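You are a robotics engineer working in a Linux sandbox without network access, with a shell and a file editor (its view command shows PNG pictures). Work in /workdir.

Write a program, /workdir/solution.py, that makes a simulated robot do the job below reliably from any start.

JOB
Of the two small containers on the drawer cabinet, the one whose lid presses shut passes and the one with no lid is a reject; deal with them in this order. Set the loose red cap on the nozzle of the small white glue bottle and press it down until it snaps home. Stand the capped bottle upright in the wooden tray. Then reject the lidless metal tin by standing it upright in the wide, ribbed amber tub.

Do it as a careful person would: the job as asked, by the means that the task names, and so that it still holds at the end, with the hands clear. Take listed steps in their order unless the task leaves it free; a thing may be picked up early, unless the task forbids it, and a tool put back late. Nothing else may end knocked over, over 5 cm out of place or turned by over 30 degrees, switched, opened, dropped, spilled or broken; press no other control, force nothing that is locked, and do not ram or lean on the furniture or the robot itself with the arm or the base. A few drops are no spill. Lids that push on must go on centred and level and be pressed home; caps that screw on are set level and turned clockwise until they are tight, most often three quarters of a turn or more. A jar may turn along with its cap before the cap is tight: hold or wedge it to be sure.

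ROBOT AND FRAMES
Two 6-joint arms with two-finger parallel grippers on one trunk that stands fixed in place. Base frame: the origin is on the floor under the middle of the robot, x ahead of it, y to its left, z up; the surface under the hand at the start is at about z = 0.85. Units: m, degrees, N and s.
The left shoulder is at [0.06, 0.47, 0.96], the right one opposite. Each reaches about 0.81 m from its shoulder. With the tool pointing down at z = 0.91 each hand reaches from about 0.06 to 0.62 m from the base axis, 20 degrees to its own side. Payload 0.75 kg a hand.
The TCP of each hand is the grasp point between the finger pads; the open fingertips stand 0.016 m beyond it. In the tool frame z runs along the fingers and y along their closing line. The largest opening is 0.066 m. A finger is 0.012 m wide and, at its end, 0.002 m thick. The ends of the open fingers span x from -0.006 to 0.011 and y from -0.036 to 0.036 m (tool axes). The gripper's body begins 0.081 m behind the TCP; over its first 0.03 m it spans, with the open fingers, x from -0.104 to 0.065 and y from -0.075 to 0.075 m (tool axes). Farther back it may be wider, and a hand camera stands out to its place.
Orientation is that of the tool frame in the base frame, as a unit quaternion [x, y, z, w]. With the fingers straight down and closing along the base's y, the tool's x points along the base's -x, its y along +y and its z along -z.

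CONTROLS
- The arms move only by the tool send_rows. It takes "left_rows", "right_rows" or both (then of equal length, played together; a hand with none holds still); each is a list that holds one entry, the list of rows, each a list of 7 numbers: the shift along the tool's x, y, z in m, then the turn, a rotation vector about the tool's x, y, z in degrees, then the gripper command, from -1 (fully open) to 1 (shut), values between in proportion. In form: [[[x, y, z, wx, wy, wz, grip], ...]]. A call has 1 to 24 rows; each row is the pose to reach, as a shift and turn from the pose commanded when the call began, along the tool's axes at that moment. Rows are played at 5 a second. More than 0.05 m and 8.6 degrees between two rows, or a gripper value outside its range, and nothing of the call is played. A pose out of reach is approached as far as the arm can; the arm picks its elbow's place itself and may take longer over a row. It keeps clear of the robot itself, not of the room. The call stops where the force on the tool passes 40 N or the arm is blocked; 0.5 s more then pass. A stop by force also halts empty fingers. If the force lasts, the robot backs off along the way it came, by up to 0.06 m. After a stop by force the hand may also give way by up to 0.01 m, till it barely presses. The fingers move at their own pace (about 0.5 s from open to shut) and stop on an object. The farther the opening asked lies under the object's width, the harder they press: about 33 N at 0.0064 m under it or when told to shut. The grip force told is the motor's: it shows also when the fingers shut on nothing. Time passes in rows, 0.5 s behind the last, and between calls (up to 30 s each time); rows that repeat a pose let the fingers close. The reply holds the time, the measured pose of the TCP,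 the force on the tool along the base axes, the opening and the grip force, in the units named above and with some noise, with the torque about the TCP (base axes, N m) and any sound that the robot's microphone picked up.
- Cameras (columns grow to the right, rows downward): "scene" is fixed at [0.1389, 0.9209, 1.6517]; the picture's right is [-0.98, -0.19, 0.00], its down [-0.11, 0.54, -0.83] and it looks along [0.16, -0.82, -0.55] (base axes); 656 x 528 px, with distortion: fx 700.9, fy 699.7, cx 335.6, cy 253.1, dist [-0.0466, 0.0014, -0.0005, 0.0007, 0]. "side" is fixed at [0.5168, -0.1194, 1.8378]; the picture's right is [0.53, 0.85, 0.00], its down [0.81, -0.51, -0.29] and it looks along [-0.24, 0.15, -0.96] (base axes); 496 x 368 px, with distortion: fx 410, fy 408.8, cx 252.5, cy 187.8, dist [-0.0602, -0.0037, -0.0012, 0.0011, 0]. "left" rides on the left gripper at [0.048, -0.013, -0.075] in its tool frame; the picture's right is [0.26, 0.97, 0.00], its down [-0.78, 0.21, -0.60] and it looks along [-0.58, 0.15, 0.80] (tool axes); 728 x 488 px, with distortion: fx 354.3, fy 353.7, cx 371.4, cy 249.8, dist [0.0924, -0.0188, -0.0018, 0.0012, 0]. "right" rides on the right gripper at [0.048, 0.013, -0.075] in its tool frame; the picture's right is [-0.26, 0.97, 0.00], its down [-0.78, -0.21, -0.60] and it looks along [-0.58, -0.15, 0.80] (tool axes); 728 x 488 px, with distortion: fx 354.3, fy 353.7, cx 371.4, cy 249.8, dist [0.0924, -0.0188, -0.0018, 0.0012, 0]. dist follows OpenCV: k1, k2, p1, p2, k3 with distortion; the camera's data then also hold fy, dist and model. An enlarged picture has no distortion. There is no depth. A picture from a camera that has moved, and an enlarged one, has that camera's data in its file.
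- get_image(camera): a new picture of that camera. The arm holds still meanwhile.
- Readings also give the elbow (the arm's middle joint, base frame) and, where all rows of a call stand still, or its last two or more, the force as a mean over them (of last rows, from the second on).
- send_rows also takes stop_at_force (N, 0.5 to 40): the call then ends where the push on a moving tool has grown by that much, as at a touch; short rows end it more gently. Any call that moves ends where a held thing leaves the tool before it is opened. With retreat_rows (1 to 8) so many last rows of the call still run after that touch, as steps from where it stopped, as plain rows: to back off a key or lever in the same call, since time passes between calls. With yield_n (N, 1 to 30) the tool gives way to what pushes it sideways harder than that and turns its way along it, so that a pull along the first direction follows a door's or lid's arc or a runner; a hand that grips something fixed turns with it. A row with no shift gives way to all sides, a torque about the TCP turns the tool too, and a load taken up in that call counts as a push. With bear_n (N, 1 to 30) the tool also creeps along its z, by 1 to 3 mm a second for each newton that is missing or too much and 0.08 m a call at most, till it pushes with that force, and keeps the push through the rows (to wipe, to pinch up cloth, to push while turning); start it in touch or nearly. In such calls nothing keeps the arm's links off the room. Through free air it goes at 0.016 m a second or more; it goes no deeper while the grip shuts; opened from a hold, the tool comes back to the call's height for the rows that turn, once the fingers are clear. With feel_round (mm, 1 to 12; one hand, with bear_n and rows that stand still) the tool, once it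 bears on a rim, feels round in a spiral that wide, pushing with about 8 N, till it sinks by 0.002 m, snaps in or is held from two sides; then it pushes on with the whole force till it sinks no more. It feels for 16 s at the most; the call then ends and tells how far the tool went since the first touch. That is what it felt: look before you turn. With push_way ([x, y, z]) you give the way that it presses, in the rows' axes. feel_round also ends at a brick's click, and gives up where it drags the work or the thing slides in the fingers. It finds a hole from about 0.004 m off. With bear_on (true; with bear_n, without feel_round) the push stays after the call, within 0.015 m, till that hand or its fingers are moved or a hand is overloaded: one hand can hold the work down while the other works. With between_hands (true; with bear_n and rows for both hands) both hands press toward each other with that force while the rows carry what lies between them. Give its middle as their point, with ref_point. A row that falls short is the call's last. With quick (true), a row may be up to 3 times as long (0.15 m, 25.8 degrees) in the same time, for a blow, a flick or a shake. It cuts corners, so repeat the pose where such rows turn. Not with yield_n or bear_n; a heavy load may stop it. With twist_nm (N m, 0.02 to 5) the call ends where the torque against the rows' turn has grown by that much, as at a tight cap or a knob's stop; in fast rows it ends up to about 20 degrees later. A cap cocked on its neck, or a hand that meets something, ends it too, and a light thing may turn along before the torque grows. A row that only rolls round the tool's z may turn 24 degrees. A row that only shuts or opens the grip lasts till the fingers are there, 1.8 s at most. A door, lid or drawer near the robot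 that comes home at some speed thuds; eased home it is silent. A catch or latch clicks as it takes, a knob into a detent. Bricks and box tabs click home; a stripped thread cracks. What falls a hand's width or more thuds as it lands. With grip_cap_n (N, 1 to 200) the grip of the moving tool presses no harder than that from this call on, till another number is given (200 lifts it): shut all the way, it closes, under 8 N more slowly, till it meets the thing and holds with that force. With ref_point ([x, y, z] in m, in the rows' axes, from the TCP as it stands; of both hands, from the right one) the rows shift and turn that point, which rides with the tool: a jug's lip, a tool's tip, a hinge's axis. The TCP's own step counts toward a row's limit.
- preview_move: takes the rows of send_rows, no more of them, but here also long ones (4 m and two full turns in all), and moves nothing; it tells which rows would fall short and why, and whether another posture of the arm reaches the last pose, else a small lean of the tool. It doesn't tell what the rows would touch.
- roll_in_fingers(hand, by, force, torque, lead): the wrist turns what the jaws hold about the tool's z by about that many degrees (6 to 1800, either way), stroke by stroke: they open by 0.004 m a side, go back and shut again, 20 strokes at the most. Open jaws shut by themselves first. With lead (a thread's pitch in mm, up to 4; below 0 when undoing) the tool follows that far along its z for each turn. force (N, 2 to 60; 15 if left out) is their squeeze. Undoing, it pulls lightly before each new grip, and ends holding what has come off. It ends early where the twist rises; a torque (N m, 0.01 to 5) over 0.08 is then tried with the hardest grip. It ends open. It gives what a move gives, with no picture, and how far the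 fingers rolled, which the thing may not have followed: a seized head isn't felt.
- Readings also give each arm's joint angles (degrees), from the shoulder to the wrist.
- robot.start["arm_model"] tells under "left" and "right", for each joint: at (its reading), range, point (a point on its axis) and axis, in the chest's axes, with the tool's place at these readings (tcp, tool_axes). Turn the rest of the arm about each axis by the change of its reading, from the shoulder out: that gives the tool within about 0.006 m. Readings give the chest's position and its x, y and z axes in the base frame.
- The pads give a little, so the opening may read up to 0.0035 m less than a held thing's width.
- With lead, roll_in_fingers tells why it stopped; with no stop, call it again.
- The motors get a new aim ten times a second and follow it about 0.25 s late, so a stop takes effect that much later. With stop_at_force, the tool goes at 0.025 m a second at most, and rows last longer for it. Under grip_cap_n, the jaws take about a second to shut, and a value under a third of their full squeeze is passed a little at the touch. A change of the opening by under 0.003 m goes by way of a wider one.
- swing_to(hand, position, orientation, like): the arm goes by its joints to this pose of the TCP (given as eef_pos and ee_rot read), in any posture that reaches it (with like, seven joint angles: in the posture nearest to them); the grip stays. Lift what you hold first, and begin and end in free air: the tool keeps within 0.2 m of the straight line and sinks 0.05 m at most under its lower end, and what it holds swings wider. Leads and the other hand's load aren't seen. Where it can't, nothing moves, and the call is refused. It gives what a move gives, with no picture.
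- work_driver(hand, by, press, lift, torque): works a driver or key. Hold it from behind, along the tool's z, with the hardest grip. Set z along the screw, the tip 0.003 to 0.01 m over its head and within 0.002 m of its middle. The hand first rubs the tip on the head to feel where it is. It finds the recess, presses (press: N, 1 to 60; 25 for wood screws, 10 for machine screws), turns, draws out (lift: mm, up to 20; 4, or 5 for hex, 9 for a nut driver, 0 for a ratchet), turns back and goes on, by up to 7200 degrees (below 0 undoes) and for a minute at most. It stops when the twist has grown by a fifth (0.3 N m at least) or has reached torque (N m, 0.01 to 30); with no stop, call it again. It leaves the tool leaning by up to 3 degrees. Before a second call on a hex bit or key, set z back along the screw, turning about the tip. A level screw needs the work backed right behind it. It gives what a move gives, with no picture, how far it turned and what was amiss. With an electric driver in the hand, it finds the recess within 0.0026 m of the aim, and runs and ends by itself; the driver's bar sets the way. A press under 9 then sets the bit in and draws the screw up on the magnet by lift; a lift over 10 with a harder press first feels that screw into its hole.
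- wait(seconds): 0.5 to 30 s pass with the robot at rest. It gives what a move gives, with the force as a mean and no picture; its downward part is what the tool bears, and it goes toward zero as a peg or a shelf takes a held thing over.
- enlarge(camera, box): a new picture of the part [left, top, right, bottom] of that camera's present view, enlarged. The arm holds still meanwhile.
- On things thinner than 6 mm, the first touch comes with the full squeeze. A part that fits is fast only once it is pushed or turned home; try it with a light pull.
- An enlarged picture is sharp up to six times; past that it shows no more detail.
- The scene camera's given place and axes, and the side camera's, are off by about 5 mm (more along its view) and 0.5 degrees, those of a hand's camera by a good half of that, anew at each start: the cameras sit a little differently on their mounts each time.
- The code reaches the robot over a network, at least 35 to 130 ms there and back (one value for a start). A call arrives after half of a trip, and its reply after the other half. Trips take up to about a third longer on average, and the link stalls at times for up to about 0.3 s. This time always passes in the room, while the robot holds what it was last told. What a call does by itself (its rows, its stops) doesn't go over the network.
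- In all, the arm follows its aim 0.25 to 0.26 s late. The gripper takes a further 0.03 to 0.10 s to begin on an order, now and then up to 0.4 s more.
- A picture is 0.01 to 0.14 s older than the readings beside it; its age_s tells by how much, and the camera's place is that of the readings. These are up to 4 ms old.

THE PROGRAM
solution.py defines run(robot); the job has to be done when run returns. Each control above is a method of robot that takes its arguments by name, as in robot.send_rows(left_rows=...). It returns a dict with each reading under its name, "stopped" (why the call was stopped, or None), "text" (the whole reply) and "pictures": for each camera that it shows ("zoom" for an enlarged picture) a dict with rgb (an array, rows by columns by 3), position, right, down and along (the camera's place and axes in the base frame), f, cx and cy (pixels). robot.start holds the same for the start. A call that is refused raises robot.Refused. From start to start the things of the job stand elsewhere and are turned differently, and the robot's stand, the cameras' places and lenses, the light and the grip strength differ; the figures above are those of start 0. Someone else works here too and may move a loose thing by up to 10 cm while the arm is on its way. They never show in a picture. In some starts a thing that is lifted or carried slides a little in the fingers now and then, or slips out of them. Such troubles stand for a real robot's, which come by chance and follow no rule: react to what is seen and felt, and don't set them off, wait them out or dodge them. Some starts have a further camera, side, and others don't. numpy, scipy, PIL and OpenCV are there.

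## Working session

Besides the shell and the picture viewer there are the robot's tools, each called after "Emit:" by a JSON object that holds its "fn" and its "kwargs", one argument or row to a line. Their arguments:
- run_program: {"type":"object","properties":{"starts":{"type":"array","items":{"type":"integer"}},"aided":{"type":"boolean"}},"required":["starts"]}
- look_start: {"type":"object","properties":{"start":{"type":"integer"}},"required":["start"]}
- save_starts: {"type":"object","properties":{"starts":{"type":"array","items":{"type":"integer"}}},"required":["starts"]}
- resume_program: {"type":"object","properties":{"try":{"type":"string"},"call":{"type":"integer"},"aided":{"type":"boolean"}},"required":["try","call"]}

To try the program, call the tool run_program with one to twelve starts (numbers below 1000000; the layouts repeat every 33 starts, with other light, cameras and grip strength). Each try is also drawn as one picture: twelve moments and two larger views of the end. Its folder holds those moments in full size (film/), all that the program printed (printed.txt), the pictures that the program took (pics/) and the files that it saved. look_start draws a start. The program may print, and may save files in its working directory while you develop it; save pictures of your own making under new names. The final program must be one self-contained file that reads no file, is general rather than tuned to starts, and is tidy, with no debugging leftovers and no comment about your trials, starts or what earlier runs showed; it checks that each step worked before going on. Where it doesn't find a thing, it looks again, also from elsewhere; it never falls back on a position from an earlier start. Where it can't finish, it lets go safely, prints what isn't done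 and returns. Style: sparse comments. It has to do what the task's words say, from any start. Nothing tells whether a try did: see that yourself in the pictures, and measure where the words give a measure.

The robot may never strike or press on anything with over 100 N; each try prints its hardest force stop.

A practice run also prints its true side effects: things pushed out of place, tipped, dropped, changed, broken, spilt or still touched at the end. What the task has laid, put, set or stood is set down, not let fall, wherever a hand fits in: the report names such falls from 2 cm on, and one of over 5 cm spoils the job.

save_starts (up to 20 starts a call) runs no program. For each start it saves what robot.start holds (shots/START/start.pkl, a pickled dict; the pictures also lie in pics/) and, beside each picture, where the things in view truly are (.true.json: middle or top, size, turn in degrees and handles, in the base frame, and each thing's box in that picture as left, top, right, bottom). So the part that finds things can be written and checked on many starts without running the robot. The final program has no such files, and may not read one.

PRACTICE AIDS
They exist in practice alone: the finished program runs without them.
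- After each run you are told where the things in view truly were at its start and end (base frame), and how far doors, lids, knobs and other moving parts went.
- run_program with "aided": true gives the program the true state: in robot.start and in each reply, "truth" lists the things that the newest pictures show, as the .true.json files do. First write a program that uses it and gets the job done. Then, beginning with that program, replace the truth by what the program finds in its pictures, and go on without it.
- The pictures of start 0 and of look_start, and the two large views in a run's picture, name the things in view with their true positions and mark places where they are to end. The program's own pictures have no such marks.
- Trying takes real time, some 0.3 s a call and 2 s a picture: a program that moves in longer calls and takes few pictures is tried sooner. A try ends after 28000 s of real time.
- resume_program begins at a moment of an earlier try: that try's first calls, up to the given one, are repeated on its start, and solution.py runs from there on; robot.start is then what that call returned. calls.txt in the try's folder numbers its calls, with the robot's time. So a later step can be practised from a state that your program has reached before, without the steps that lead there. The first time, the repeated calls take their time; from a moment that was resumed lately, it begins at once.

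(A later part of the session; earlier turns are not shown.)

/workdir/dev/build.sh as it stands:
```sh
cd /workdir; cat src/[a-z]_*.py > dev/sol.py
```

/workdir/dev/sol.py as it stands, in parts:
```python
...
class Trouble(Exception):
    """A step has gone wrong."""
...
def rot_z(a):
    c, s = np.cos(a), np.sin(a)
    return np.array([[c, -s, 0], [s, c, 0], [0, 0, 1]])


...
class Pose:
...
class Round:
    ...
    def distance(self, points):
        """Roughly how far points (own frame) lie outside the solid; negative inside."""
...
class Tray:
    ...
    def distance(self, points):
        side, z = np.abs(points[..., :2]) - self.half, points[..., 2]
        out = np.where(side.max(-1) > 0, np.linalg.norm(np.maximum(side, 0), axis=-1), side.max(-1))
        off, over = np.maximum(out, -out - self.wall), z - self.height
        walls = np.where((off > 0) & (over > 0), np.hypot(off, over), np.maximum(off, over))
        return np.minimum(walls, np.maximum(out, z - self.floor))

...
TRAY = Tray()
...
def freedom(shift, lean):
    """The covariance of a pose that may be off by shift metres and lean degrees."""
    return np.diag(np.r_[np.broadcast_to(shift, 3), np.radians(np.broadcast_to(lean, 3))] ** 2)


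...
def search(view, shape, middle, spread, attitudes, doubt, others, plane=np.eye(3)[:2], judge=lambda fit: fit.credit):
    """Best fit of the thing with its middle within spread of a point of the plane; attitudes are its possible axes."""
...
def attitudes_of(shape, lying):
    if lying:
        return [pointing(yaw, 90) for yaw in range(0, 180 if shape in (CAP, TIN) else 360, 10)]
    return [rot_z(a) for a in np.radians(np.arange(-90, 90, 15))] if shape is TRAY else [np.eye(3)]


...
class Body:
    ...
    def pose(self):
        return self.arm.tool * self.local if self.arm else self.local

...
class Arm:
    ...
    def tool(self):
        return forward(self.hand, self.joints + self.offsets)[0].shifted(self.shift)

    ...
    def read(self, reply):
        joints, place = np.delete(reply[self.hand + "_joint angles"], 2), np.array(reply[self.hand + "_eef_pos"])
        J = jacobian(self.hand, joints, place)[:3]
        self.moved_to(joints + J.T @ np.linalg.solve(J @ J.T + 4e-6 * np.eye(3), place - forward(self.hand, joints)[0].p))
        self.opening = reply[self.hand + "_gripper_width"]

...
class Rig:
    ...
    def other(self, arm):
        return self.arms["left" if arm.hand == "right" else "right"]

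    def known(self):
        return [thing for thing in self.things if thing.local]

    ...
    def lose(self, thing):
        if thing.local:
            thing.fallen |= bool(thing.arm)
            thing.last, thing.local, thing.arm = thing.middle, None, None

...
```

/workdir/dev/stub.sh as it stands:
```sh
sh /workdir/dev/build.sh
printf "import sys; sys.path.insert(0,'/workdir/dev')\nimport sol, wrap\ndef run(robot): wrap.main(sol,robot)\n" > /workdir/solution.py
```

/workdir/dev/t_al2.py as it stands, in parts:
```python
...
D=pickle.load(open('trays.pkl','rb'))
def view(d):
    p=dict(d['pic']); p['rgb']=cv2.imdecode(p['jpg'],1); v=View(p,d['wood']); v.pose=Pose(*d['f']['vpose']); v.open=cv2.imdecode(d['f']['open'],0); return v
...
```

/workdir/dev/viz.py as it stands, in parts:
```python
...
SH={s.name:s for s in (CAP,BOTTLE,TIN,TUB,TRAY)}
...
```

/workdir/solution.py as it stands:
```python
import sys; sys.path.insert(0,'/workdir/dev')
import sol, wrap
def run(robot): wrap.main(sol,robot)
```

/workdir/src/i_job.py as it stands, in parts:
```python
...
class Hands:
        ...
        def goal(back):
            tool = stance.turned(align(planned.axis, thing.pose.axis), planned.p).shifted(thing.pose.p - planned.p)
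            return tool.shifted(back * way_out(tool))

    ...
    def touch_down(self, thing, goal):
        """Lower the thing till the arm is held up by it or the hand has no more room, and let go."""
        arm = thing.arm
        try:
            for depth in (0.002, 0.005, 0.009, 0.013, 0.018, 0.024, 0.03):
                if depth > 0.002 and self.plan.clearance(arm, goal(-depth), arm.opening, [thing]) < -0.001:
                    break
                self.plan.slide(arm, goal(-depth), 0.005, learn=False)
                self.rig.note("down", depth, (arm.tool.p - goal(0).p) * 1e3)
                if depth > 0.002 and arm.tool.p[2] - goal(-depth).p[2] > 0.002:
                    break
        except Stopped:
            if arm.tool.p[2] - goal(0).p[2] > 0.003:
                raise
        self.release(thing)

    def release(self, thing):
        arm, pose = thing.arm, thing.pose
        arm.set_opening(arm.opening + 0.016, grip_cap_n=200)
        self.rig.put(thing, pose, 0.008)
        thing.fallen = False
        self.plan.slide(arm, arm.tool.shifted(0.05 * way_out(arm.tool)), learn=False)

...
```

```bash
cd /workdir; python - <<'E'
p='src/i_job.py'; s=open(p).read()
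s=s.replace('''                raise
        self.release(thing)
''','''                raise
        if arm.tool.p[2] - goal(0).p[2] > 0.018:
            gap = lambda other: other.shape.distance(other.pose.inv()(thing.pose.p))
            self.rig.lose(min((other for other in self.rig.known() if not other.arm), key=gap))
            raise Trouble(f"something is in the way of the {thing.shape.name}")
        self.release(thing)
''')
open(p,'w').write(s)
E
sleep 420; cat /tmp/al4.txt
```

```text
(no output)
```

```bash
sleep 150; cat /tmp/al4.txt; ps aux --sort=-%cpu | head -4 | cut -c1-150
```

```text
USER       PID %CPU %MEM    VSZ   RSS TTY      STAT START   TIME COMMAND
root         1  0.7  0.3  65648 13232 ?        S<Ll 12:37   0:49 /process_api --firecracker-init --addr 0.0.0.0:2024 --max-ws-buffer-size 32768 --bloc
```

```bash
for i in $(seq 50); do [ -s /tmp/al4.txt ] && break; sleep 8; done; cat /tmp/al4.txt
```

```text
804s 21:tray[ 6. 52.]s0.68 30:tray[-3. 35.]s0.84 68:tray[-25.  19.]s0.75 80:cap- 99:tin- 103:cap[-1. 33.]s1.00 107:bottle- 137:tray[-17.  23.]s0.70 143:tin-
```

```bash
cd /workdir; sh dev/build.sh; cd dev; cat > t_al5.py <<'E'
from t_al2 import *; import time
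out=[]; t0=time.time(); rng=np.random.default_rng(0)
for s,d in D.items():
  v=view(d); others=[(SH[n],Pose(p,R)) for n,p,R in d['f']['others']]
  for yaw,sh in ((0,[0,.052]),(90,[.02*rng.choice([-1,1]),.022])):
    R=rot_z(np.radians(yaw)); att=attitudes_of(TRAY,False)
    fit=search(v,TRAY,d['true']+[*sh,.025],.0675,[R]+att,freedom([.02,.02,.004],[.3,.3,10]),others,judge=lambda f:f.credit*f.support**2)
    e=(fit.pose.p-d['true'])[:2]*1e3
    if abs(fit.pose.R[1,0])>.1 or np.linalg.norm(e)>25 or fit.support<.75: out.append(f"{s[5:]}/{yaw}:{e.round()} {abs(fit.pose.R[1,0]):.1f} s{fit.support:.2f}")
print(f'{time.time()-t0:.0f}s',*out)
E
python t_al5.py
```

```text
156s
```

```bash
cd /workdir; sh dev/stub.sh
```

```text
(no output)
```

Emit:
{"fn": "run_program", "kwargs": {
  "starts": [212,119,217,218,219,221,223,224,225,227,228,230],
  "aided": true
}}

```text
start 212: the program ran to its end; ended at 182 s after 110 calls; force stops 0; side effects: none; picture: runs/049_start212/film.png
truly, at the start (base frame, m): labelled thin-glue bottle middle [0.577, 0.04, 0.902], turned -136.0 degrees; wooden tray top [0.53, -0.137, 0.858], turned 88.0 degrees; swab tin middle [0.377, 0.207, 0.9], turned -50.0 degrees; wax tub top [0.56, 0.191, 0.862], turned -92.0 degrees; nozzle cap middle [0.41, 0.103, 0.862], turned 90.0 degrees; amber glue tub middle [0.56, 0.191, 0.907], turned -92.0 degrees; wooden tray middle [0.53, -0.137, 0.875], turned 90.0 degrees; lid middle [0.53, 0.47, 1.033], turned -100.0 degrees; wood-glue bottle middle [0.53, 0.47, 0.944], turned -100.0 degrees
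truly, at the end (base frame, m): labelled thin-glue bottle middle [0.503, -0.108, 0.91], turned -177.0 degrees; wooden tray top [0.53, -0.137, 0.858], turned 88.0 degrees; swab tin middle [0.564, 0.19, 0.912], turned -41.0 degrees; wax tub top [0.56, 0.191, 0.862], turned -92.0 degrees; nozzle cap middle [0.503, -0.108, 0.953], turned 20.0 degrees; lid middle [0.53, 0.47, 1.033], turned -100.0 degrees
truly, parts that move: top abrasives cabinet drawer slides from 0 (shut) to 385 (open) mm: 0 at the start, 0 to 0 on the way, 0 at the end; second abrasives cabinet drawer slides from 0 (shut) to 385 (open) mm: 0 at the start, 0 to 0 on the way, 0 at the end
[42] SOUND snap
[73] Trouble: the tin has been moved

start 119: the program ran to its end; ended at 193 s after 105 calls; force stops 0; side effects: none; picture: runs/049_start119/film.png
truly, at the start (base frame, m): labelled thin-glue bottle middle [0.495, -0.078, 0.902], turned -136.0 degrees; wooden tray top [0.431, -0.24, 0.858], turned 88.0 degrees; swab tin middle [0.369, 0.162, 0.9], turned -174.0 degrees; wax tub top [0.563, 0.095, 0.862], turned -161.0 degrees; nozzle cap middle [0.311, 0.0, 0.862], turned 90.0 degrees; wooden tray middle [0.431, -0.24, 0.875], turned 90.0 degrees; amber glue tub middle [0.563, 0.095, 0.907], turned -161.0 degrees; lid middle [0.48, 0.42, 1.033], turned -100.0 degrees; wood-glue bottle middle [0.48, 0.42, 0.944], turned -100.0 degrees; top abrasives cabinet drawer middle [0.471, -0.08, 0.719], slid to 0.0 (shut 0.0, open 0.385)
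truly, at the end (base frame, m): labelled thin-glue bottle middle [0.433, -0.237, 0.91], turned -146.0 degrees; wooden tray top [0.431, -0.24, 0.858], turned 88.0 degrees; swab tin middle [0.567, 0.091, 0.912], turned -171.0 degrees; wax tub top [0.563, 0.095, 0.862], turned -161.0 degrees; nozzle cap middle [0.433, -0.237, 0.953], turned 58.0 degrees; wooden tray middle [0.431, -0.24, 0.875], turned 90.0 degrees; lid middle [0.48, 0.42, 1.033], turned -100.0 degrees; wood-glue bottle middle [0.48, 0.42, 0.944], turned -100.0 degrees
truly, parts that move: top abrasives cabinet drawer slides from 0 (shut) to 385 (open) mm: 0 at the start, 0 to 0 on the way, 0 at the end; second abrasives cabinet drawer slides from 0 (shut) to 385 (open) mm: 0 at the start, 0 to 0 on the way, 0 at the end
[45] SOUND snap

start 217: the program ran to its end; ended at 238 s after 127 calls; force stops 0; side effects: none; picture: runs/049_start217/film.png
truly, at the start (base frame, m): labelled thin-glue bottle middle [0.365, -0.028, 0.902], turned -53.0 degrees; wooden tray top [0.546, -0.19, 0.858], turned 88.0 degrees; swab tin middle [0.373, 0.195, 0.9], turned -36.0 degrees; wax tub top [0.64, 0.16, 0.862], turned -164.0 degrees; nozzle cap middle [0.426, 0.05, 0.862], turned 90.0 degrees; wooden tray middle [0.546, -0.19, 0.875], turned 90.0 degrees; lid middle [0.48, 0.47, 1.033], turned -100.0 degrees; top abrasives cabinet drawer middle [0.471, -0.03, 0.719], slid to 0.0 (shut 0.0, open 0.385); amber glue tub middle [0.64, 0.16, 0.907], turned -164.0 degrees
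truly, at the end (base frame, m): labelled thin-glue bottle middle [0.547, -0.19, 0.91], turned -83.0 degrees; wooden tray top [0.546, -0.19, 0.858], turned 88.0 degrees; swab tin middle [0.641, 0.158, 0.912], turned -27.0 degrees; wax tub top [0.64, 0.16, 0.862], turned -164.0 degrees; lid middle [0.48, 0.47, 1.033], turned -100.0 degrees; nozzle cap middle [0.547, -0.19, 0.953], turned 50.0 degrees; wood-glue bottle middle [0.48, 0.47, 0.944], turned -100.0 degrees
truly, parts that move: top abrasives cabinet drawer slides from 0 (shut) to 385 (open) mm: 0 at the start, 0 to 0 on the way, 0 at the end; second abrasives cabinet drawer slides from 0 (shut) to 385 (open) mm: 0 at the start, 0 to 0 on the way, 0 at the end
[44] SOUND snap

start 218: the program ran to its end; ended at 230 s after 123 calls; force stops 0; side effects: none; picture: runs/049_start218/film.png
truly, at the start (base frame, m): labelled thin-glue bottle middle [0.495, -0.078, 0.902], turned -136.0 degrees; wooden tray top [0.431, -0.24, 0.858], turned 88.0 degrees; swab tin middle [0.369, 0.162, 0.9], turned -174.0 degrees; wax tub top [0.563, 0.095, 0.862], turned -161.0 degrees; wooden tray middle [0.431, -0.24, 0.875], turned 90.0 degrees; nozzle cap middle [0.311, 0.0, 0.862], turned 90.0 degrees; amber glue tub middle [0.563, 0.095, 0.907], turned -161.0 degrees; lid middle [0.48, 0.42, 1.033], turned -100.0 degrees; wood-glue bottle middle [0.48, 0.42, 0.944], turned -100.0 degrees; teaspoon middle [0.631, -0.33, 0.857], turned 90.0 degrees; top abrasives cabinet drawer middle [0.471, -0.08, 0.719], slid to 0.0 (shut 0.0, open 0.385)
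truly, at the end (base frame, m): labelled thin-glue bottle middle [0.434, -0.236, 0.91], turned -146.0 degrees; wooden tray top [0.431, -0.24, 0.858], turned 88.0 degrees; swab tin middle [0.575, 0.084, 0.912], turned -164.0 degrees; wax tub top [0.563, 0.095, 0.862], turned -161.0 degrees; nozzle cap middle [0.434, -0.236, 0.953], turned 59.0 degrees; wooden tray middle [0.431, -0.24, 0.875], turned 90.0 degrees; lid middle [0.48, 0.42, 1.033], turned -100.0 degrees; wood-glue bottle middle [0.48, 0.42, 0.944], turned -100.0 degrees
truly, parts that move: top abrasives cabinet drawer slides from 0 (shut) to 385 (open) mm: 0 at the start, 0 to 0 on the way, 0 at the end; second abrasives cabinet drawer slides from 0 (shut) to 385 (open) mm: 0 at the start, 0 to 0 on the way, 0 at the end
[45] SOUND snap
[76] Trouble: the tin is not where it was

start 219: the program ran to its end; ended at 192 s after 106 calls; force stops 0; side effects: none; picture: runs/049_start219/film.png
truly, at the start (base frame, m): labelled thin-glue bottle middle [0.446, -0.116, 0.902], turned -72.0 degrees; wooden tray top [0.417, -0.29, 0.858], turned 88.0 degrees; swab tin middle [0.302, 0.091, 0.9], turned 176.0 degrees; wax tub top [0.478, 0.065, 0.862], turned -68.0 degrees; nozzle cap middle [0.297, -0.05, 0.862], turned 90.0 degrees; amber glue tub middle [0.478, 0.065, 0.907], turned -68.0 degrees; wooden tray middle [0.417, -0.29, 0.875], turned 90.0 degrees; lid middle [0.48, 0.37, 1.033], turned -100.0 degrees; wood-glue bottle middle [0.48, 0.37, 0.944], turned -100.0 degrees; top abrasives cabinet drawer middle [0.471, -0.13, 0.719], slid to 0.0 (shut 0.0, open 0.385); teaspoon middle [0.617, -0.38, 0.857], turned 90.0 degrees
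truly, at the end (base frame, m): labelled thin-glue bottle middle [0.419, -0.289, 0.91], turned -82.0 degrees; wooden tray top [0.417, -0.29, 0.858], turned 88.0 degrees; swab tin middle [0.48, 0.061, 0.912], turned 154.0 degrees; wax tub top [0.478, 0.064, 0.862], turned -68.0 degrees; nozzle cap middle [0.419, -0.289, 0.953], turned 60.0 degrees; wooden tray middle [0.417, -0.29, 0.875], turned 90.0 degrees; lid middle [0.48, 0.37, 1.033], turned -100.0 degrees; wood-glue bottle middle [0.48, 0.37, 0.944], turned -100.0 degrees; amber glue tub middle [0.478, 0.064, 0.907], turned -68.0 degrees
truly, parts that move: top abrasives cabinet drawer slides from 0 (shut) to 385 (open) mm: 0 at the start, 0 to 0 on the way, 0 at the end; second abrasives cabinet drawer slides from 0 (shut) to 385 (open) mm: 0 at the start, 0 to 0 on the way, 0 at the end
[39] SOUND snap
[70] Trouble: the tin has been moved

start 221: the program ran to its end; ended at 249 s after 132 calls; force stops 0; side effects: none; picture: runs/049_start221/film.png
truly, at the start (base frame, m): labelled thin-glue bottle middle [0.445, 0.031, 0.902], turned -141.0 degrees; wooden tray top [0.523, -0.14, 0.858], turned 88.0 degrees; swab tin middle [0.443, 0.187, 0.9], turned -53.0 degrees; wax tub top [0.628, 0.12, 0.862], turned 77.0 degrees; nozzle cap middle [0.403, 0.1, 0.862], turned 90.0 degrees; wooden tray middle [0.523, -0.14, 0.875], turned 90.0 degrees; lid middle [0.48, 0.52, 1.033], turned -100.0 degrees; amber glue tub middle [0.628, 0.12, 0.907], turned 77.0 degrees; wood-glue bottle middle [0.48, 0.52, 0.944], turned -100.0 degrees; top abrasives cabinet drawer middle [0.471, 0.02, 0.719], slid to 0.0 (shut 0.0, open 0.385)
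truly, at the end (base frame, m): labelled thin-glue bottle middle [0.523, -0.14, 0.91], turned -152.0 degrees; wooden tray top [0.523, -0.14, 0.858], turned 88.0 degrees; swab tin middle [0.63, 0.119, 0.912], turned -42.0 degrees; wax tub top [0.628, 0.12, 0.862], turned 77.0 degrees; nozzle cap middle [0.523, -0.14, 0.953], turned 19.0 degrees; lid middle [0.48, 0.52, 1.033], turned -100.0 degrees
truly, parts that move: top abrasives cabinet drawer slides from 0 (shut) to 385 (open) mm: 0 at the start, 0 to 0 on the way, 0 at the end; second abrasives cabinet drawer slides from 0 (shut) to 385 (open) mm: 0 at the start, 0 to 0 on the way, 0 at the end
[43] SOUND snap

start 223: the program ran to its end; ended at 235 s after 131 calls; force stops 0; side effects: none; picture: runs/049_start223/film.png
truly, at the start (base frame, m): labelled thin-glue bottle middle [0.312, 0.038, 0.902], turned 27.0 degrees; wooden tray top [0.48, -0.12, 0.858], turned 88.0 degrees; swab tin middle [0.327, 0.211, 0.9], turned 35.0 degrees; wax tub top [0.559, 0.173, 0.862], turned 13.0 degrees; nozzle cap middle [0.36, 0.12, 0.862], turned 90.0 degrees; wooden tray middle [0.48, -0.12, 0.875], turned 90.0 degrees; lid middle [0.48, 0.47, 1.033], turned -100.0 degrees; amber glue tub middle [0.559, 0.173, 0.907], turned 13.0 degrees; wood-glue bottle middle [0.48, 0.47, 0.944], turned -100.0 degrees; top abrasives cabinet drawer middle [0.471, -0.03, 0.719], slid to 0.0 (shut 0.0, open 0.385)
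truly, at the end (base frame, m): labelled thin-glue bottle middle [0.481, -0.118, 0.91], turned 6.0 degrees; wooden tray top [0.48, -0.12, 0.858], turned 88.0 degrees; swab tin middle [0.562, 0.174, 0.912], turned 45.0 degrees; wax tub top [0.559, 0.173, 0.862], turned 13.0 degrees; nozzle cap middle [0.481, -0.118, 0.953], turned -70.0 degrees; lid middle [0.48, 0.47, 1.033], turned -100.0 degrees; wooden tray middle [0.48, -0.12, 0.875], turned 90.0 degrees; wood-glue bottle middle [0.48, 0.47, 0.944], turned -100.0 degrees
truly, parts that move: top abrasives cabinet drawer slides from 0 (shut) to 385 (open) mm: 0 at the start, 0 to 0 on the way, 0 at the end; second abrasives cabinet drawer slides from 0 (shut) to 385 (open) mm: 0 at the start, 0 to 0 on the way, 0 at the end
[47] SOUND snap

start 224: the program ran to its end; ended at 188 s after 103 calls; force stops 0; side effects: none; picture: runs/049_start224/film.png
truly, at the start (base frame, m): labelled thin-glue bottle middle [0.344, -0.06, 0.902], turned -1.0 degrees; wooden tray top [0.525, -0.24, 0.858], turned 88.0 degrees; swab tin middle [0.353, 0.143, 0.9], turned 178.0 degrees; wax tub top [0.561, 0.04, 0.862], turned -35.0 degrees; nozzle cap middle [0.405, 0.0, 0.862], turned 90.0 degrees; amber glue tub middle [0.561, 0.04, 0.907], turned -35.0 degrees; wooden tray middle [0.525, -0.24, 0.875], turned 90.0 degrees; lid middle [0.48, 0.42, 1.033], turned -100.0 degrees; wood-glue bottle middle [0.48, 0.42, 0.944], turned -100.0 degrees; top abrasives cabinet drawer middle [0.471, -0.08, 0.719], slid to 0.0 (shut 0.0, open 0.385)
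truly, at the end (base frame, m): labelled thin-glue bottle middle [0.526, -0.24, 0.91], turned -31.0 degrees; wooden tray top [0.525, -0.24, 0.858], turned 88.0 degrees; swab tin middle [0.563, 0.04, 0.912], turned -172.0 degrees; wax tub top [0.562, 0.039, 0.862], turned -36.0 degrees; lid middle [0.48, 0.42, 1.033], turned -100.0 degrees; nozzle cap middle [0.526, -0.24, 0.953], turned 101.0 degrees; wood-glue bottle middle [0.48, 0.42, 0.944], turned -100.0 degrees; wooden tray middle [0.525, -0.24, 0.875], turned 90.0 degrees
truly, parts that move: top abrasives cabinet drawer slides from 0 (shut) to 385 (open) mm: 0 at the start, 0 to 0 on the way, 0 at the end; second abrasives cabinet drawer slides from 0 (shut) to 385 (open) mm: 0 at the start, 0 to 0 on the way, 0 at the end
[48] SOUND snap

start 225: the program ran to its end; ended at 193 s after 102 calls; force stops 0; side effects: none; picture: runs/049_start225/film.png
truly, at the start (base frame, m): labelled thin-glue bottle middle [0.458, -0.074, 0.902], turned -75.0 degrees; wooden tray top [0.417, -0.24, 0.858], turned 88.0 degrees; swab tin middle [0.307, 0.12, 0.9], turned 90.0 degrees; wax tub top [0.483, 0.093, 0.862], turned -67.0 degrees; nozzle cap middle [0.297, 0.0, 0.862], turned 90.0 degrees; wooden tray middle [0.417, -0.24, 0.875], turned 90.0 degrees; amber glue tub middle [0.483, 0.093, 0.907], turned -67.0 degrees; lid middle [0.48, 0.42, 1.033], turned -100.0 degrees; teaspoon middle [0.617, -0.33, 0.857], turned 90.0 degrees; top abrasives cabinet drawer middle [0.471, -0.08, 0.719], slid to 0.0 (shut 0.0, open 0.385); wood-glue bottle middle [0.48, 0.42, 0.944], turned -100.0 degrees
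truly, at the end (base frame, m): labelled thin-glue bottle middle [0.419, -0.237, 0.91], turned -96.0 degrees; wooden tray top [0.417, -0.24, 0.858], turned 88.0 degrees; swab tin middle [0.501, 0.124, 0.912], turned 102.0 degrees; wax tub top [0.487, 0.105, 0.862], turned -66.0 degrees; nozzle cap middle [0.419, -0.237, 0.953], turned 59.0 degrees; wooden tray middle [0.417, -0.24, 0.875], turned 90.0 degrees; lid middle [0.48, 0.42, 1.033], turned -100.0 degrees; wood-glue bottle middle [0.48, 0.42, 0.944], turned -100.0 degrees; amber glue tub middle [0.487, 0.105, 0.907], turned -66.0 degrees
truly, parts that move: top abrasives cabinet drawer slides from 0 (shut) to 385 (open) mm: 0 at the start, 0 to 0 on the way, 0 at the end; second abrasives cabinet drawer slides from 0 (shut) to 385 (open) mm: 0 at the start, 0 to 0 on the way, 0 at the end
[47] SOUND snap

start 227: the program ran to its end; ended at 201 s after 112 calls; force stops 0; side effects: none; picture: runs/049_start227/film.png
truly, at the start (base frame, m): labelled thin-glue bottle middle [0.322, -0.213, 0.902], turned 174.0 degrees; wooden tray top [0.442, -0.29, 0.858], turned 88.0 degrees; swab tin middle [0.306, 0.088, 0.9], turned -6.0 degrees; wax tub top [0.501, 0.034, 0.862], turned 110.0 degrees; nozzle cap middle [0.322, -0.05, 0.862], turned 90.0 degrees; amber glue tub middle [0.501, 0.034, 0.907], turned 110.0 degrees; wooden tray middle [0.442, -0.29, 0.875], turned 90.0 degrees; lid middle [0.48, 0.37, 1.033], turned -100.0 degrees; wood-glue bottle middle [0.48, 0.37, 0.944], turned -100.0 degrees
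truly, at the end (base frame, m): labelled thin-glue bottle middle [0.447, -0.288, 0.91], turned 154.0 degrees; wooden tray top [0.442, -0.29, 0.858], turned 88.0 degrees; swab tin middle [0.503, 0.032, 0.912], turned 11.0 degrees; wax tub top [0.501, 0.034, 0.862], turned 110.0 degrees; nozzle cap middle [0.447, -0.288, 0.953], turned 49.0 degrees; lid middle [0.48, 0.37, 1.033], turned -100.0 degrees; wooden tray middle [0.442, -0.29, 0.875], turned 90.0 degrees; wood-glue bottle middle [0.48, 0.37, 0.944], turned -100.0 degrees
truly, parts that move: top abrasives cabinet drawer slides from 0 (shut) to 385 (open) mm: 0 at the start, 0 to 0 on the way, 0 at the end; second abrasives cabinet drawer slides from 0 (shut) to 385 (open) mm: 0 at the start, 0 to 0 on the way, 0 at the end
[43] SOUND snap
[75] Trouble: the tin has been moved

start 228: the program ran to its end; ended at 170 s after 97 calls; force stops 0; side effects: none; picture: runs/049_start228/film.png
truly, at the start (base frame, m): labelled thin-glue bottle middle [0.309, -0.074, 0.902], turned 152.0 degrees; wooden tray top [0.441, -0.19, 0.858], turned 88.0 degrees; swab tin middle [0.304, 0.173, 0.9], turned -160.0 degrees; wax tub top [0.493, 0.153, 0.862], turned -36.0 degrees; nozzle cap middle [0.321, 0.05, 0.862], turned 90.0 degrees; wooden tray middle [0.441, -0.19, 0.875], turned 90.0 degrees; amber glue tub middle [0.493, 0.153, 0.907], turned -36.0 degrees; lid middle [0.48, 0.47, 1.033], turned -100.0 degrees; top abrasives cabinet drawer middle [0.471, -0.03, 0.719], slid to 0.0 (shut 0.0, open 0.385)
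truly, at the end (base frame, m): labelled thin-glue bottle middle [0.445, -0.188, 0.91], turned 131.0 degrees; wooden tray top [0.441, -0.19, 0.858], turned 88.0 degrees; swab tin middle [0.495, 0.151, 0.912], turned -146.0 degrees; wax tub top [0.495, 0.152, 0.862], turned -36.0 degrees; nozzle cap middle [0.445, -0.188, 0.953], turned 69.0 degrees; wooden tray middle [0.441, -0.19, 0.875], turned 90.0 degrees; lid middle [0.48, 0.47, 1.033], turned -100.0 degrees; amber glue tub middle [0.495, 0.152, 0.907], turned -36.0 degrees; wood-glue bottle middle [0.48, 0.47, 0.944], turned -100.0 degrees
truly, parts that move: top abrasives cabinet drawer slides from 0 (shut) to 385 (open) mm: 0 at the start, 0 to 0 on the way, 0 at the end; second abrasives cabinet drawer slides from 0 (shut) to 385 (open) mm: 0 at the start, 0 to 0 on the way, 0 at the end
[43] SOUND snap

start 230: the program ran to its end; ended at 190 s after 100 calls; force stops 0; side effects: none; picture: runs/049_start230/film.png
truly, at the start (base frame, m): labelled thin-glue bottle middle [0.361, -0.13, 0.902], turned -168.0 degrees; wooden tray top [0.48, -0.183, 0.858], turned 88.0 degrees; swab tin middle [0.422, 0.144, 0.9], turned 43.0 degrees; wax tub top [0.618, 0.12, 0.862], turned 86.0 degrees; nozzle cap middle [0.36, 0.057, 0.862], turned 90.0 degrees; wooden tray middle [0.48, -0.183, 0.875], turned 90.0 degrees; lid middle [0.48, 0.42, 1.033], turned -100.0 degrees; amber glue tub middle [0.618, 0.12, 0.907], turned 86.0 degrees; wood-glue bottle middle [0.48, 0.42, 0.944], turned -100.0 degrees; top abrasives cabinet drawer middle [0.471, -0.08, 0.719], slid to 0.0 (shut 0.0, open 0.385)
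truly, at the end (base frame, m): labelled thin-glue bottle middle [0.482, -0.182, 0.91], turned 172.0 degrees; wooden tray top [0.48, -0.183, 0.858], turned 88.0 degrees; swab tin middle [0.621, 0.117, 0.912], turned 52.0 degrees; wax tub top [0.618, 0.12, 0.862], turned 86.0 degrees; nozzle cap middle [0.482, -0.182, 0.953], turned 59.0 degrees; lid middle [0.48, 0.42, 1.033], turned -100.0 degrees; wooden tray middle [0.48, -0.183, 0.875], turned 90.0 degrees; wood-glue bottle middle [0.48, 0.42, 0.944], turned -100.0 degrees
truly, parts that move: top abrasives cabinet drawer slides from 0 (shut) to 385 (open) mm: 0 at the start, 0 to 0 on the way, 0 at the end; second abrasives cabinet drawer slides from 0 (shut) to 385 (open) mm: 0 at the start, 0 to 0 on the way, 0 at the end
[42] SOUND snap
```

```bash
cd /workdir; ls; ls runs | tail -15; wc -l src/*.py; cat dev/lg.sh; cat dev/sum.sh; cat dev/final.py
```

```text
dev
pics
runs
shots
solution.py
src
src_old1
src_old2
src_old3
src_old4
src_old5
src_old6
src_old7
src_old8
start0
v
048_start211
048_start212
048_start213
049_start119
049_start212
049_start217
049_start218
049_start219
049_start221
049_start223
049_start224
049_start225
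049_start227
049_start228
049_start230
  208 src/a_geom.py
  144 src/b_shapes.py
  185 src/c_view.py
  175 src/d_search.py
  109 src/e_bodies.py
  119 src/f_arm.py
  225 src/g_rig.py
  252 src/h_plan.py
  562 src/i_job.py
 1979 total
# lg.sh RUN from to : log lines between call numbers
f=$(ls -d /workdir/runs/$1* | tail -1)/log.txt
awk -v a=$2 -v b=$3 '{ if (match($0,/\[[0-9]+\]/)) n=substr($0,RSTART+1,RLENGTH-2)+0; if (n>=a && n<=b) print }' $f | sed 's/  */ /g' | cut -c1-${4:-135}
# sum.sh RUN: key events
for d in /workdir/runs/$1*/; do echo "== $d"; grep -E '\] end|<< inspect|choose|<< locate|Trouble|grip|>> (shift|stand_up|put_aside)|Error' $d/log.txt | sed 's/  */ /g; s/tub\[[^]]*\] //; s/tray\[[^]]*\] //' | cut -c1-${3:-85} | head -${2:-14}; done
"""build the self-contained solution.py (dev hooks stripped)"""
import glob,re,sys
s=''.join(open(f).read() for f in sorted(glob.glob('/workdir/src/[a-z]_*.py')))
s=re.sub(r'\n    def (trace|note)\(self, \*a\):\n        pass\n','',s)
s=re.sub(r'\n *(self\.)?(rig\.)?(trace|note)\(.*','',s)
s=s.replace('self.rgb, self.frame = rgb, self.open','self.frame = self.open')
compile(s,'solution.py','exec')
open(sys.argv[1] if len(sys.argv)>1 else '/workdir/solution.py','w').write(s)
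print(len(s.splitlines()),'lines')
```

```bash
cd /workdir; d=$(ls -d runs/049*225); ls $d; grep -n -i "tub" $d/log.txt | cut -c1-220 | head -60
```

```text
calls.txt
film
film.png
fits.pkl
log.pkl
log.txt
pics
printed.txt
solution.py
tr
2:   [2] scene f652 tub s0.90/0.78 c0.97 v1.00 at [474.8  94.4 917. ] [ 0. -0.  1.]
3:   [3] scene f1278 tub s0.87/0.74 c0.97 v1.00 miss [-0.4 -0.1  9.2] [-0.   0.5  9.3] z0.8
12:   [7] side f383 tub s0.87/0.68 c0.97 v0.98 miss [-6.2 -4.7  5.6] [-0.1  0.2  0.4] z0.5
17:   [7] left f354 tub s0.90/0.77 c1.00 v1.00 miss [14.9 -8.2  6.1] [ 1.8 -1.5  0.2] z1.3
22:[7] << survey  None tub[-4.1 -0.3  0.5] tray[-4.1  3.4 -0. ] tin[-4.4 -0.  -0. ] bottle[-3.5  2.1  0. ] cap[-4.4  0.4  0.1]
26:   [10] right f354 tub s0.74/0.56 c0.90 v0.57 miss [-4.3  2.1 -0.4] [  0.   -0.6 -10.2] z0.7
31:   [13] right f354 tub s0.61/0.48 c0.72 v0.48 miss [-1.9 -0.7  1. ] [ 0.6 -0.3 -7.6] z0.3
42:[25] << pick cap None tub[-3.9  2.3  0.5] tray[-4.7  5.2  0. ] tin[-5.   3.1  0. ] bottle[-3.5  3.1  0.1] cap[-4.5  3.6 -0.8]
43:[25] << cap_bottle  None tub[-3.9  2.3  0.5] tray[-4.7  5.2  0. ] tin[-5.   3.1  0. ] bottle[-3.5  3.1  0.1] cap[-4.5  3.6 -0.8]
45:   [27] right f354 tub s0.67/0.51 c0.83 v0.35 miss [-2.3  0.6  4.2] [0.2 0.1 0.2] z0.8
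48:   [29] left f354 tub s0.80/0.63 c1.00 v0.45 miss [-0.7 -1.6 -1.7] [0.3 0.7 2.7] z0.4
78:[49] << pull  None tub[-2.7  2.   0.6] tray[-3.4  4.8 -0. ] tin[-3.7  2.5  0. ] bottle[-3.4  2.6  2.6]
79:[49] << cap_bottle  None tub[-2.7  2.   0.6] tray[-3.4  4.8 -0. ] tin[-3.7  2.5  0. ] bottle[-3.4  2.6  2.6]
90:[64] << release bottle None tub[-2.6  1.9  0.6] tray[-3.1  4.2 -0. ] tin[-3.6  2.3  0. ] bottle[-2.4  2.9  1.6]
91:[64] << set_down bottle None tub[-2.6  1.9  0.6] tray[-3.1  4.2 -0. ] tin[-3.6  2.3  0. ] bottle[-2.4  2.9  1.6]
95:   [68] left f354 tub s0.84/0.72 c0.94 v0.88 miss [0.7 1.2 1.1] [ 0.  0. -6.] z0.2
100:   [71] left f354 tub s0.74/0.50 c0.94 v0.68 miss [-0.6  0.4  0.9] [-0.1  0.1 -7. ] z0.2
112:[82] << pick tin None tub[-2.3  2.1  0.6] tray[-2.3  5.  -0. ] tin[-17.8 -19.5  -0.5] bottle[-2.6  3.3  1.6]
116:   [88] scene f1814 tub s0.76/0.63 c0.84 v0.93 miss [-0.3  1.5  3.5] [0.2 0.1 3.4] z0.5
122:[96] << release tin None tub[ -6.4 -10.    0.6] tray[-2.4  5.  -0. ] tin[-20.7 -29.3   0. ] bottle[-2.7  3.3  1.6]
123:[96] << set_down tin None tub[ -6.4 -10.    0.6] tray[-2.4  5.  -0. ] tin[-20.7 -29.3   0. ] bottle[-2.7  3.3  1.6]
125:   [99] scene f1833 tub s0.83/0.73 c0.89 v0.98 miss [ 3.8 13.4  3. ] [ 0.2 -0.  10.3] z6.3
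```

```bash
cd /workdir; sh dev/lg.sh 049_start225 64 110 200; sed -n 60,110p runs/049_start225/calls.txt | cut -c1-220
```

```text
[64] << release bottle None tub[-2.6 1.9 0.6] tray[-3.1 4.2 -0. ] tin[-3.6 2.3 0. ] bottle[-2.4 2.9 1.6]
[64] << set_down bottle None tub[-2.6 1.9 0.6] tray[-3.1 4.2 -0. ] tin[-3.6 2.3 0. ] bottle[-2.4 2.9 1.6]
 [65] scene f3934 bottle s0.74/0.66 c0.80 v1.00 miss [0.1 4.4 4.1] [0. 0.2 3.8] z0.6
[65] choose tin 0.0154 left 20.0 [ 55.9 4.3 110.2 -2.8 45.7 7.3]
[65] >> pick tin t=37
 [68] left f354 tub s0.84/0.72 c0.94 v0.88 miss [0.7 1.2 1.1] [ 0. 0. -6.] z0.2
 [68] left f354 tray s1.00/0.86 c0.80 v0.43 miss [ 13.3 -15.3 -10.8] [-2.4 2.7 -3. ] z2.1
 [68] left f354 tin s0.79/0.71 c0.94 v0.45 miss [-0.6 1.2 1.5] [-0.1 -0.5 -0. ] z0.4
 [68] left f354 bottle s0.87/0.67 c1.00 v0.38 miss [-2. -6. -1.2] [ 0.6 0. -0. ] z1.5
 [69] left f760 tin s0.87/0.80 c0.92 v0.44 miss [-0.2 0.6 0.8] [0.2 0.3 0. ] z0.4
 [71] left f354 tub s0.74/0.50 c0.94 v0.68 miss [-0.6 0.4 0.9] [-0.1 0.1 -7. ] z0.2
 [71] left f354 tray s0.98/0.80 c0.57 v0.41 miss [-3.7 1.5 0. ] [ 0.5 -0.2 0.5] z0.9
 [71] left f354 tin s0.93/0.87 c0.52 v0.64 miss [24.5 45.6 -0.2] [-0.1 0.1 0. ] z36.3
 [71] left f354 bottle s0.25/0.16 c0.36 v1.00 miss [25.5 24.4 32.5] [-3.4 4.1 -0.8] z4.6
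 [72] left f964 bottle s0.17/0.12 c0.36 v1.00 miss [ -8.9 -45.7 30.7] [-2.2 1. 2.3] z5.7
 [73] scene f4266 bottle s0.76/0.69 c0.80 v1.00 miss [0.7 4.5 4.1] [0.1 0.1 3.3] z0.6
 [74] left f496 tin s0.86/0.75 c0.53 v0.64 miss [ 4.8 -2.7 -0.6] [-1.6 -0.8 0. ] z2.0
 [77] left f509 tin s0.95/0.87 c0.57 v0.81 miss [ 2.5 -0.4 0. ] [-0.7 0.8 0. ] z1.6
 [79] left f442 tin s0.91/0.83 c0.70 v0.74 miss [ 0.4 -0.8 -0.5] [ -0.1 0.5 -10.6] z0.7
[80] grip 0.0629 0.0635
 [82] left f440 tin s0.94/0.86 c0.76 v0.70 miss [-0.4 0.1 0.2] [ 0.1 0.3 -6.6] z0.3
[82] bite 0.0247 0.025
[82] << pick tin None tub[-2.3 2.1 0.6] tray[-2.3 5. -0. ] tin[-17.8 -19.5 -0.5] bottle[-2.6 3.3 1.6]
[82] >> set_down tin t=46
 [86] left f461 tin s1.00/0.90 c0.83 v0.70 miss [-0.2 0.1 0.2] [ 0.2 0.2 -7.8] z0.3
 [87] left f354 tin s0.99/0.90 c0.83 v0.71 miss [-0.2 0.1 0.2] [ 0.1 0. -5.5] z0.2
 [88] scene f1814 tub s0.76/0.63 c0.84 v0.93 miss [-0.3 1.5 3.5] [0.2 0.1 3.4] z0.5
 [90] left f462 tin s1.00/0.90 c0.78 v0.70 miss [-0.1 0.1 0.1] [ 0.1 0.1 -7.2] z0.1
 [92] left f462 tin s0.99/0.88 c0.77 v0.70 miss [-0.1 0.1 0.1] [ 0.1 0.1 -10.7] z0.1
[93] down 0.002 [-0.2 -0.8 0. ]
[94] down 0.005 [-0.5 0.1 0. ]
[94] >> release tin t=49
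[96] << release tin None tub[ -6.4 -10. 0.6] tray[-2.4 5. -0. ] tin[-20.7 -29.3 0. ] bottle[-2.7 3.3 1.6]
[96] << set_down tin None tub[ -6.4 -10. 0.6] tray[-2.4 5. -0. ] tin[-20.7 -29.3 0. ] bottle[-2.7 3.3 1.6]
 [97] scene f2785 tin s0.74/0.40 c0.72 v0.45 miss [17.9 35.3 1.5] [ 0.9 0. -0. ] z4.4
 [99] scene f1833 tub s0.83/0.73 c0.89 v0.98 miss [ 3.8 13.4 3. ] [ 0.2 -0. 10.3] z6.3
 [100] scene f2395 tray s0.99/0.93 c0.72 v1.00 miss [-0.1 -1.9 -1.7] [ 0.3 0.2 -0.2] z0.4
 [101] scene f3418 tin s0.93/0.83 c0.14 v0.80 miss [0.1 1.8 4.3] [ 0.4 -0. -0. ] z0.7
 [102] scene f4266 bottle s0.77/0.69 c0.80 v1.00 miss [0.5 3.6 3.4] [0.1 0.1 2.9] z0.5
60 112.0 s enlarge
61 114.3 s send_rows
62 116.4 s send_rows
63 117.8 s send_rows
64 120.8 s send_rows
65 120.9 s enlarge
66 129.4 s send_rows
67 132.8 s send_rows
68 132.9 s get_image
69 133.6 s enlarge
70 136.2 s send_rows
71 136.3 s get_image
72 141.1 s enlarge
73 143.3 s enlarge
74 144.7 s enlarge
75 146.0 s send_rows
76 149.4 s send_rows
77 149.6 s enlarge
78 152.5 s send_rows
79 152.6 s enlarge
80 154.1 s send_rows
81 156.6 s send_rows
82 156.7 s enlarge
83 160.9 s send_rows
84 165.1 s send_rows
85 166.9 s send_rows
86 167.0 s enlarge
87 167.2 s get_image
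88 167.6 s enlarge
89 170.8 s send_rows
90 171.0 s enlarge
91 175.7 s send_rows
92 175.8 s enlarge
93 178.4 s send_rows
94 180.4 s send_rows
95 181.6 s send_rows
96 184.6 s send_rows
97 184.7 s enlarge
98 190.9 s send_rows
99 191.0 s enlarge
100 192.5 s enlarge
101 192.8 s enlarge
102 193.0 s enlarge
```

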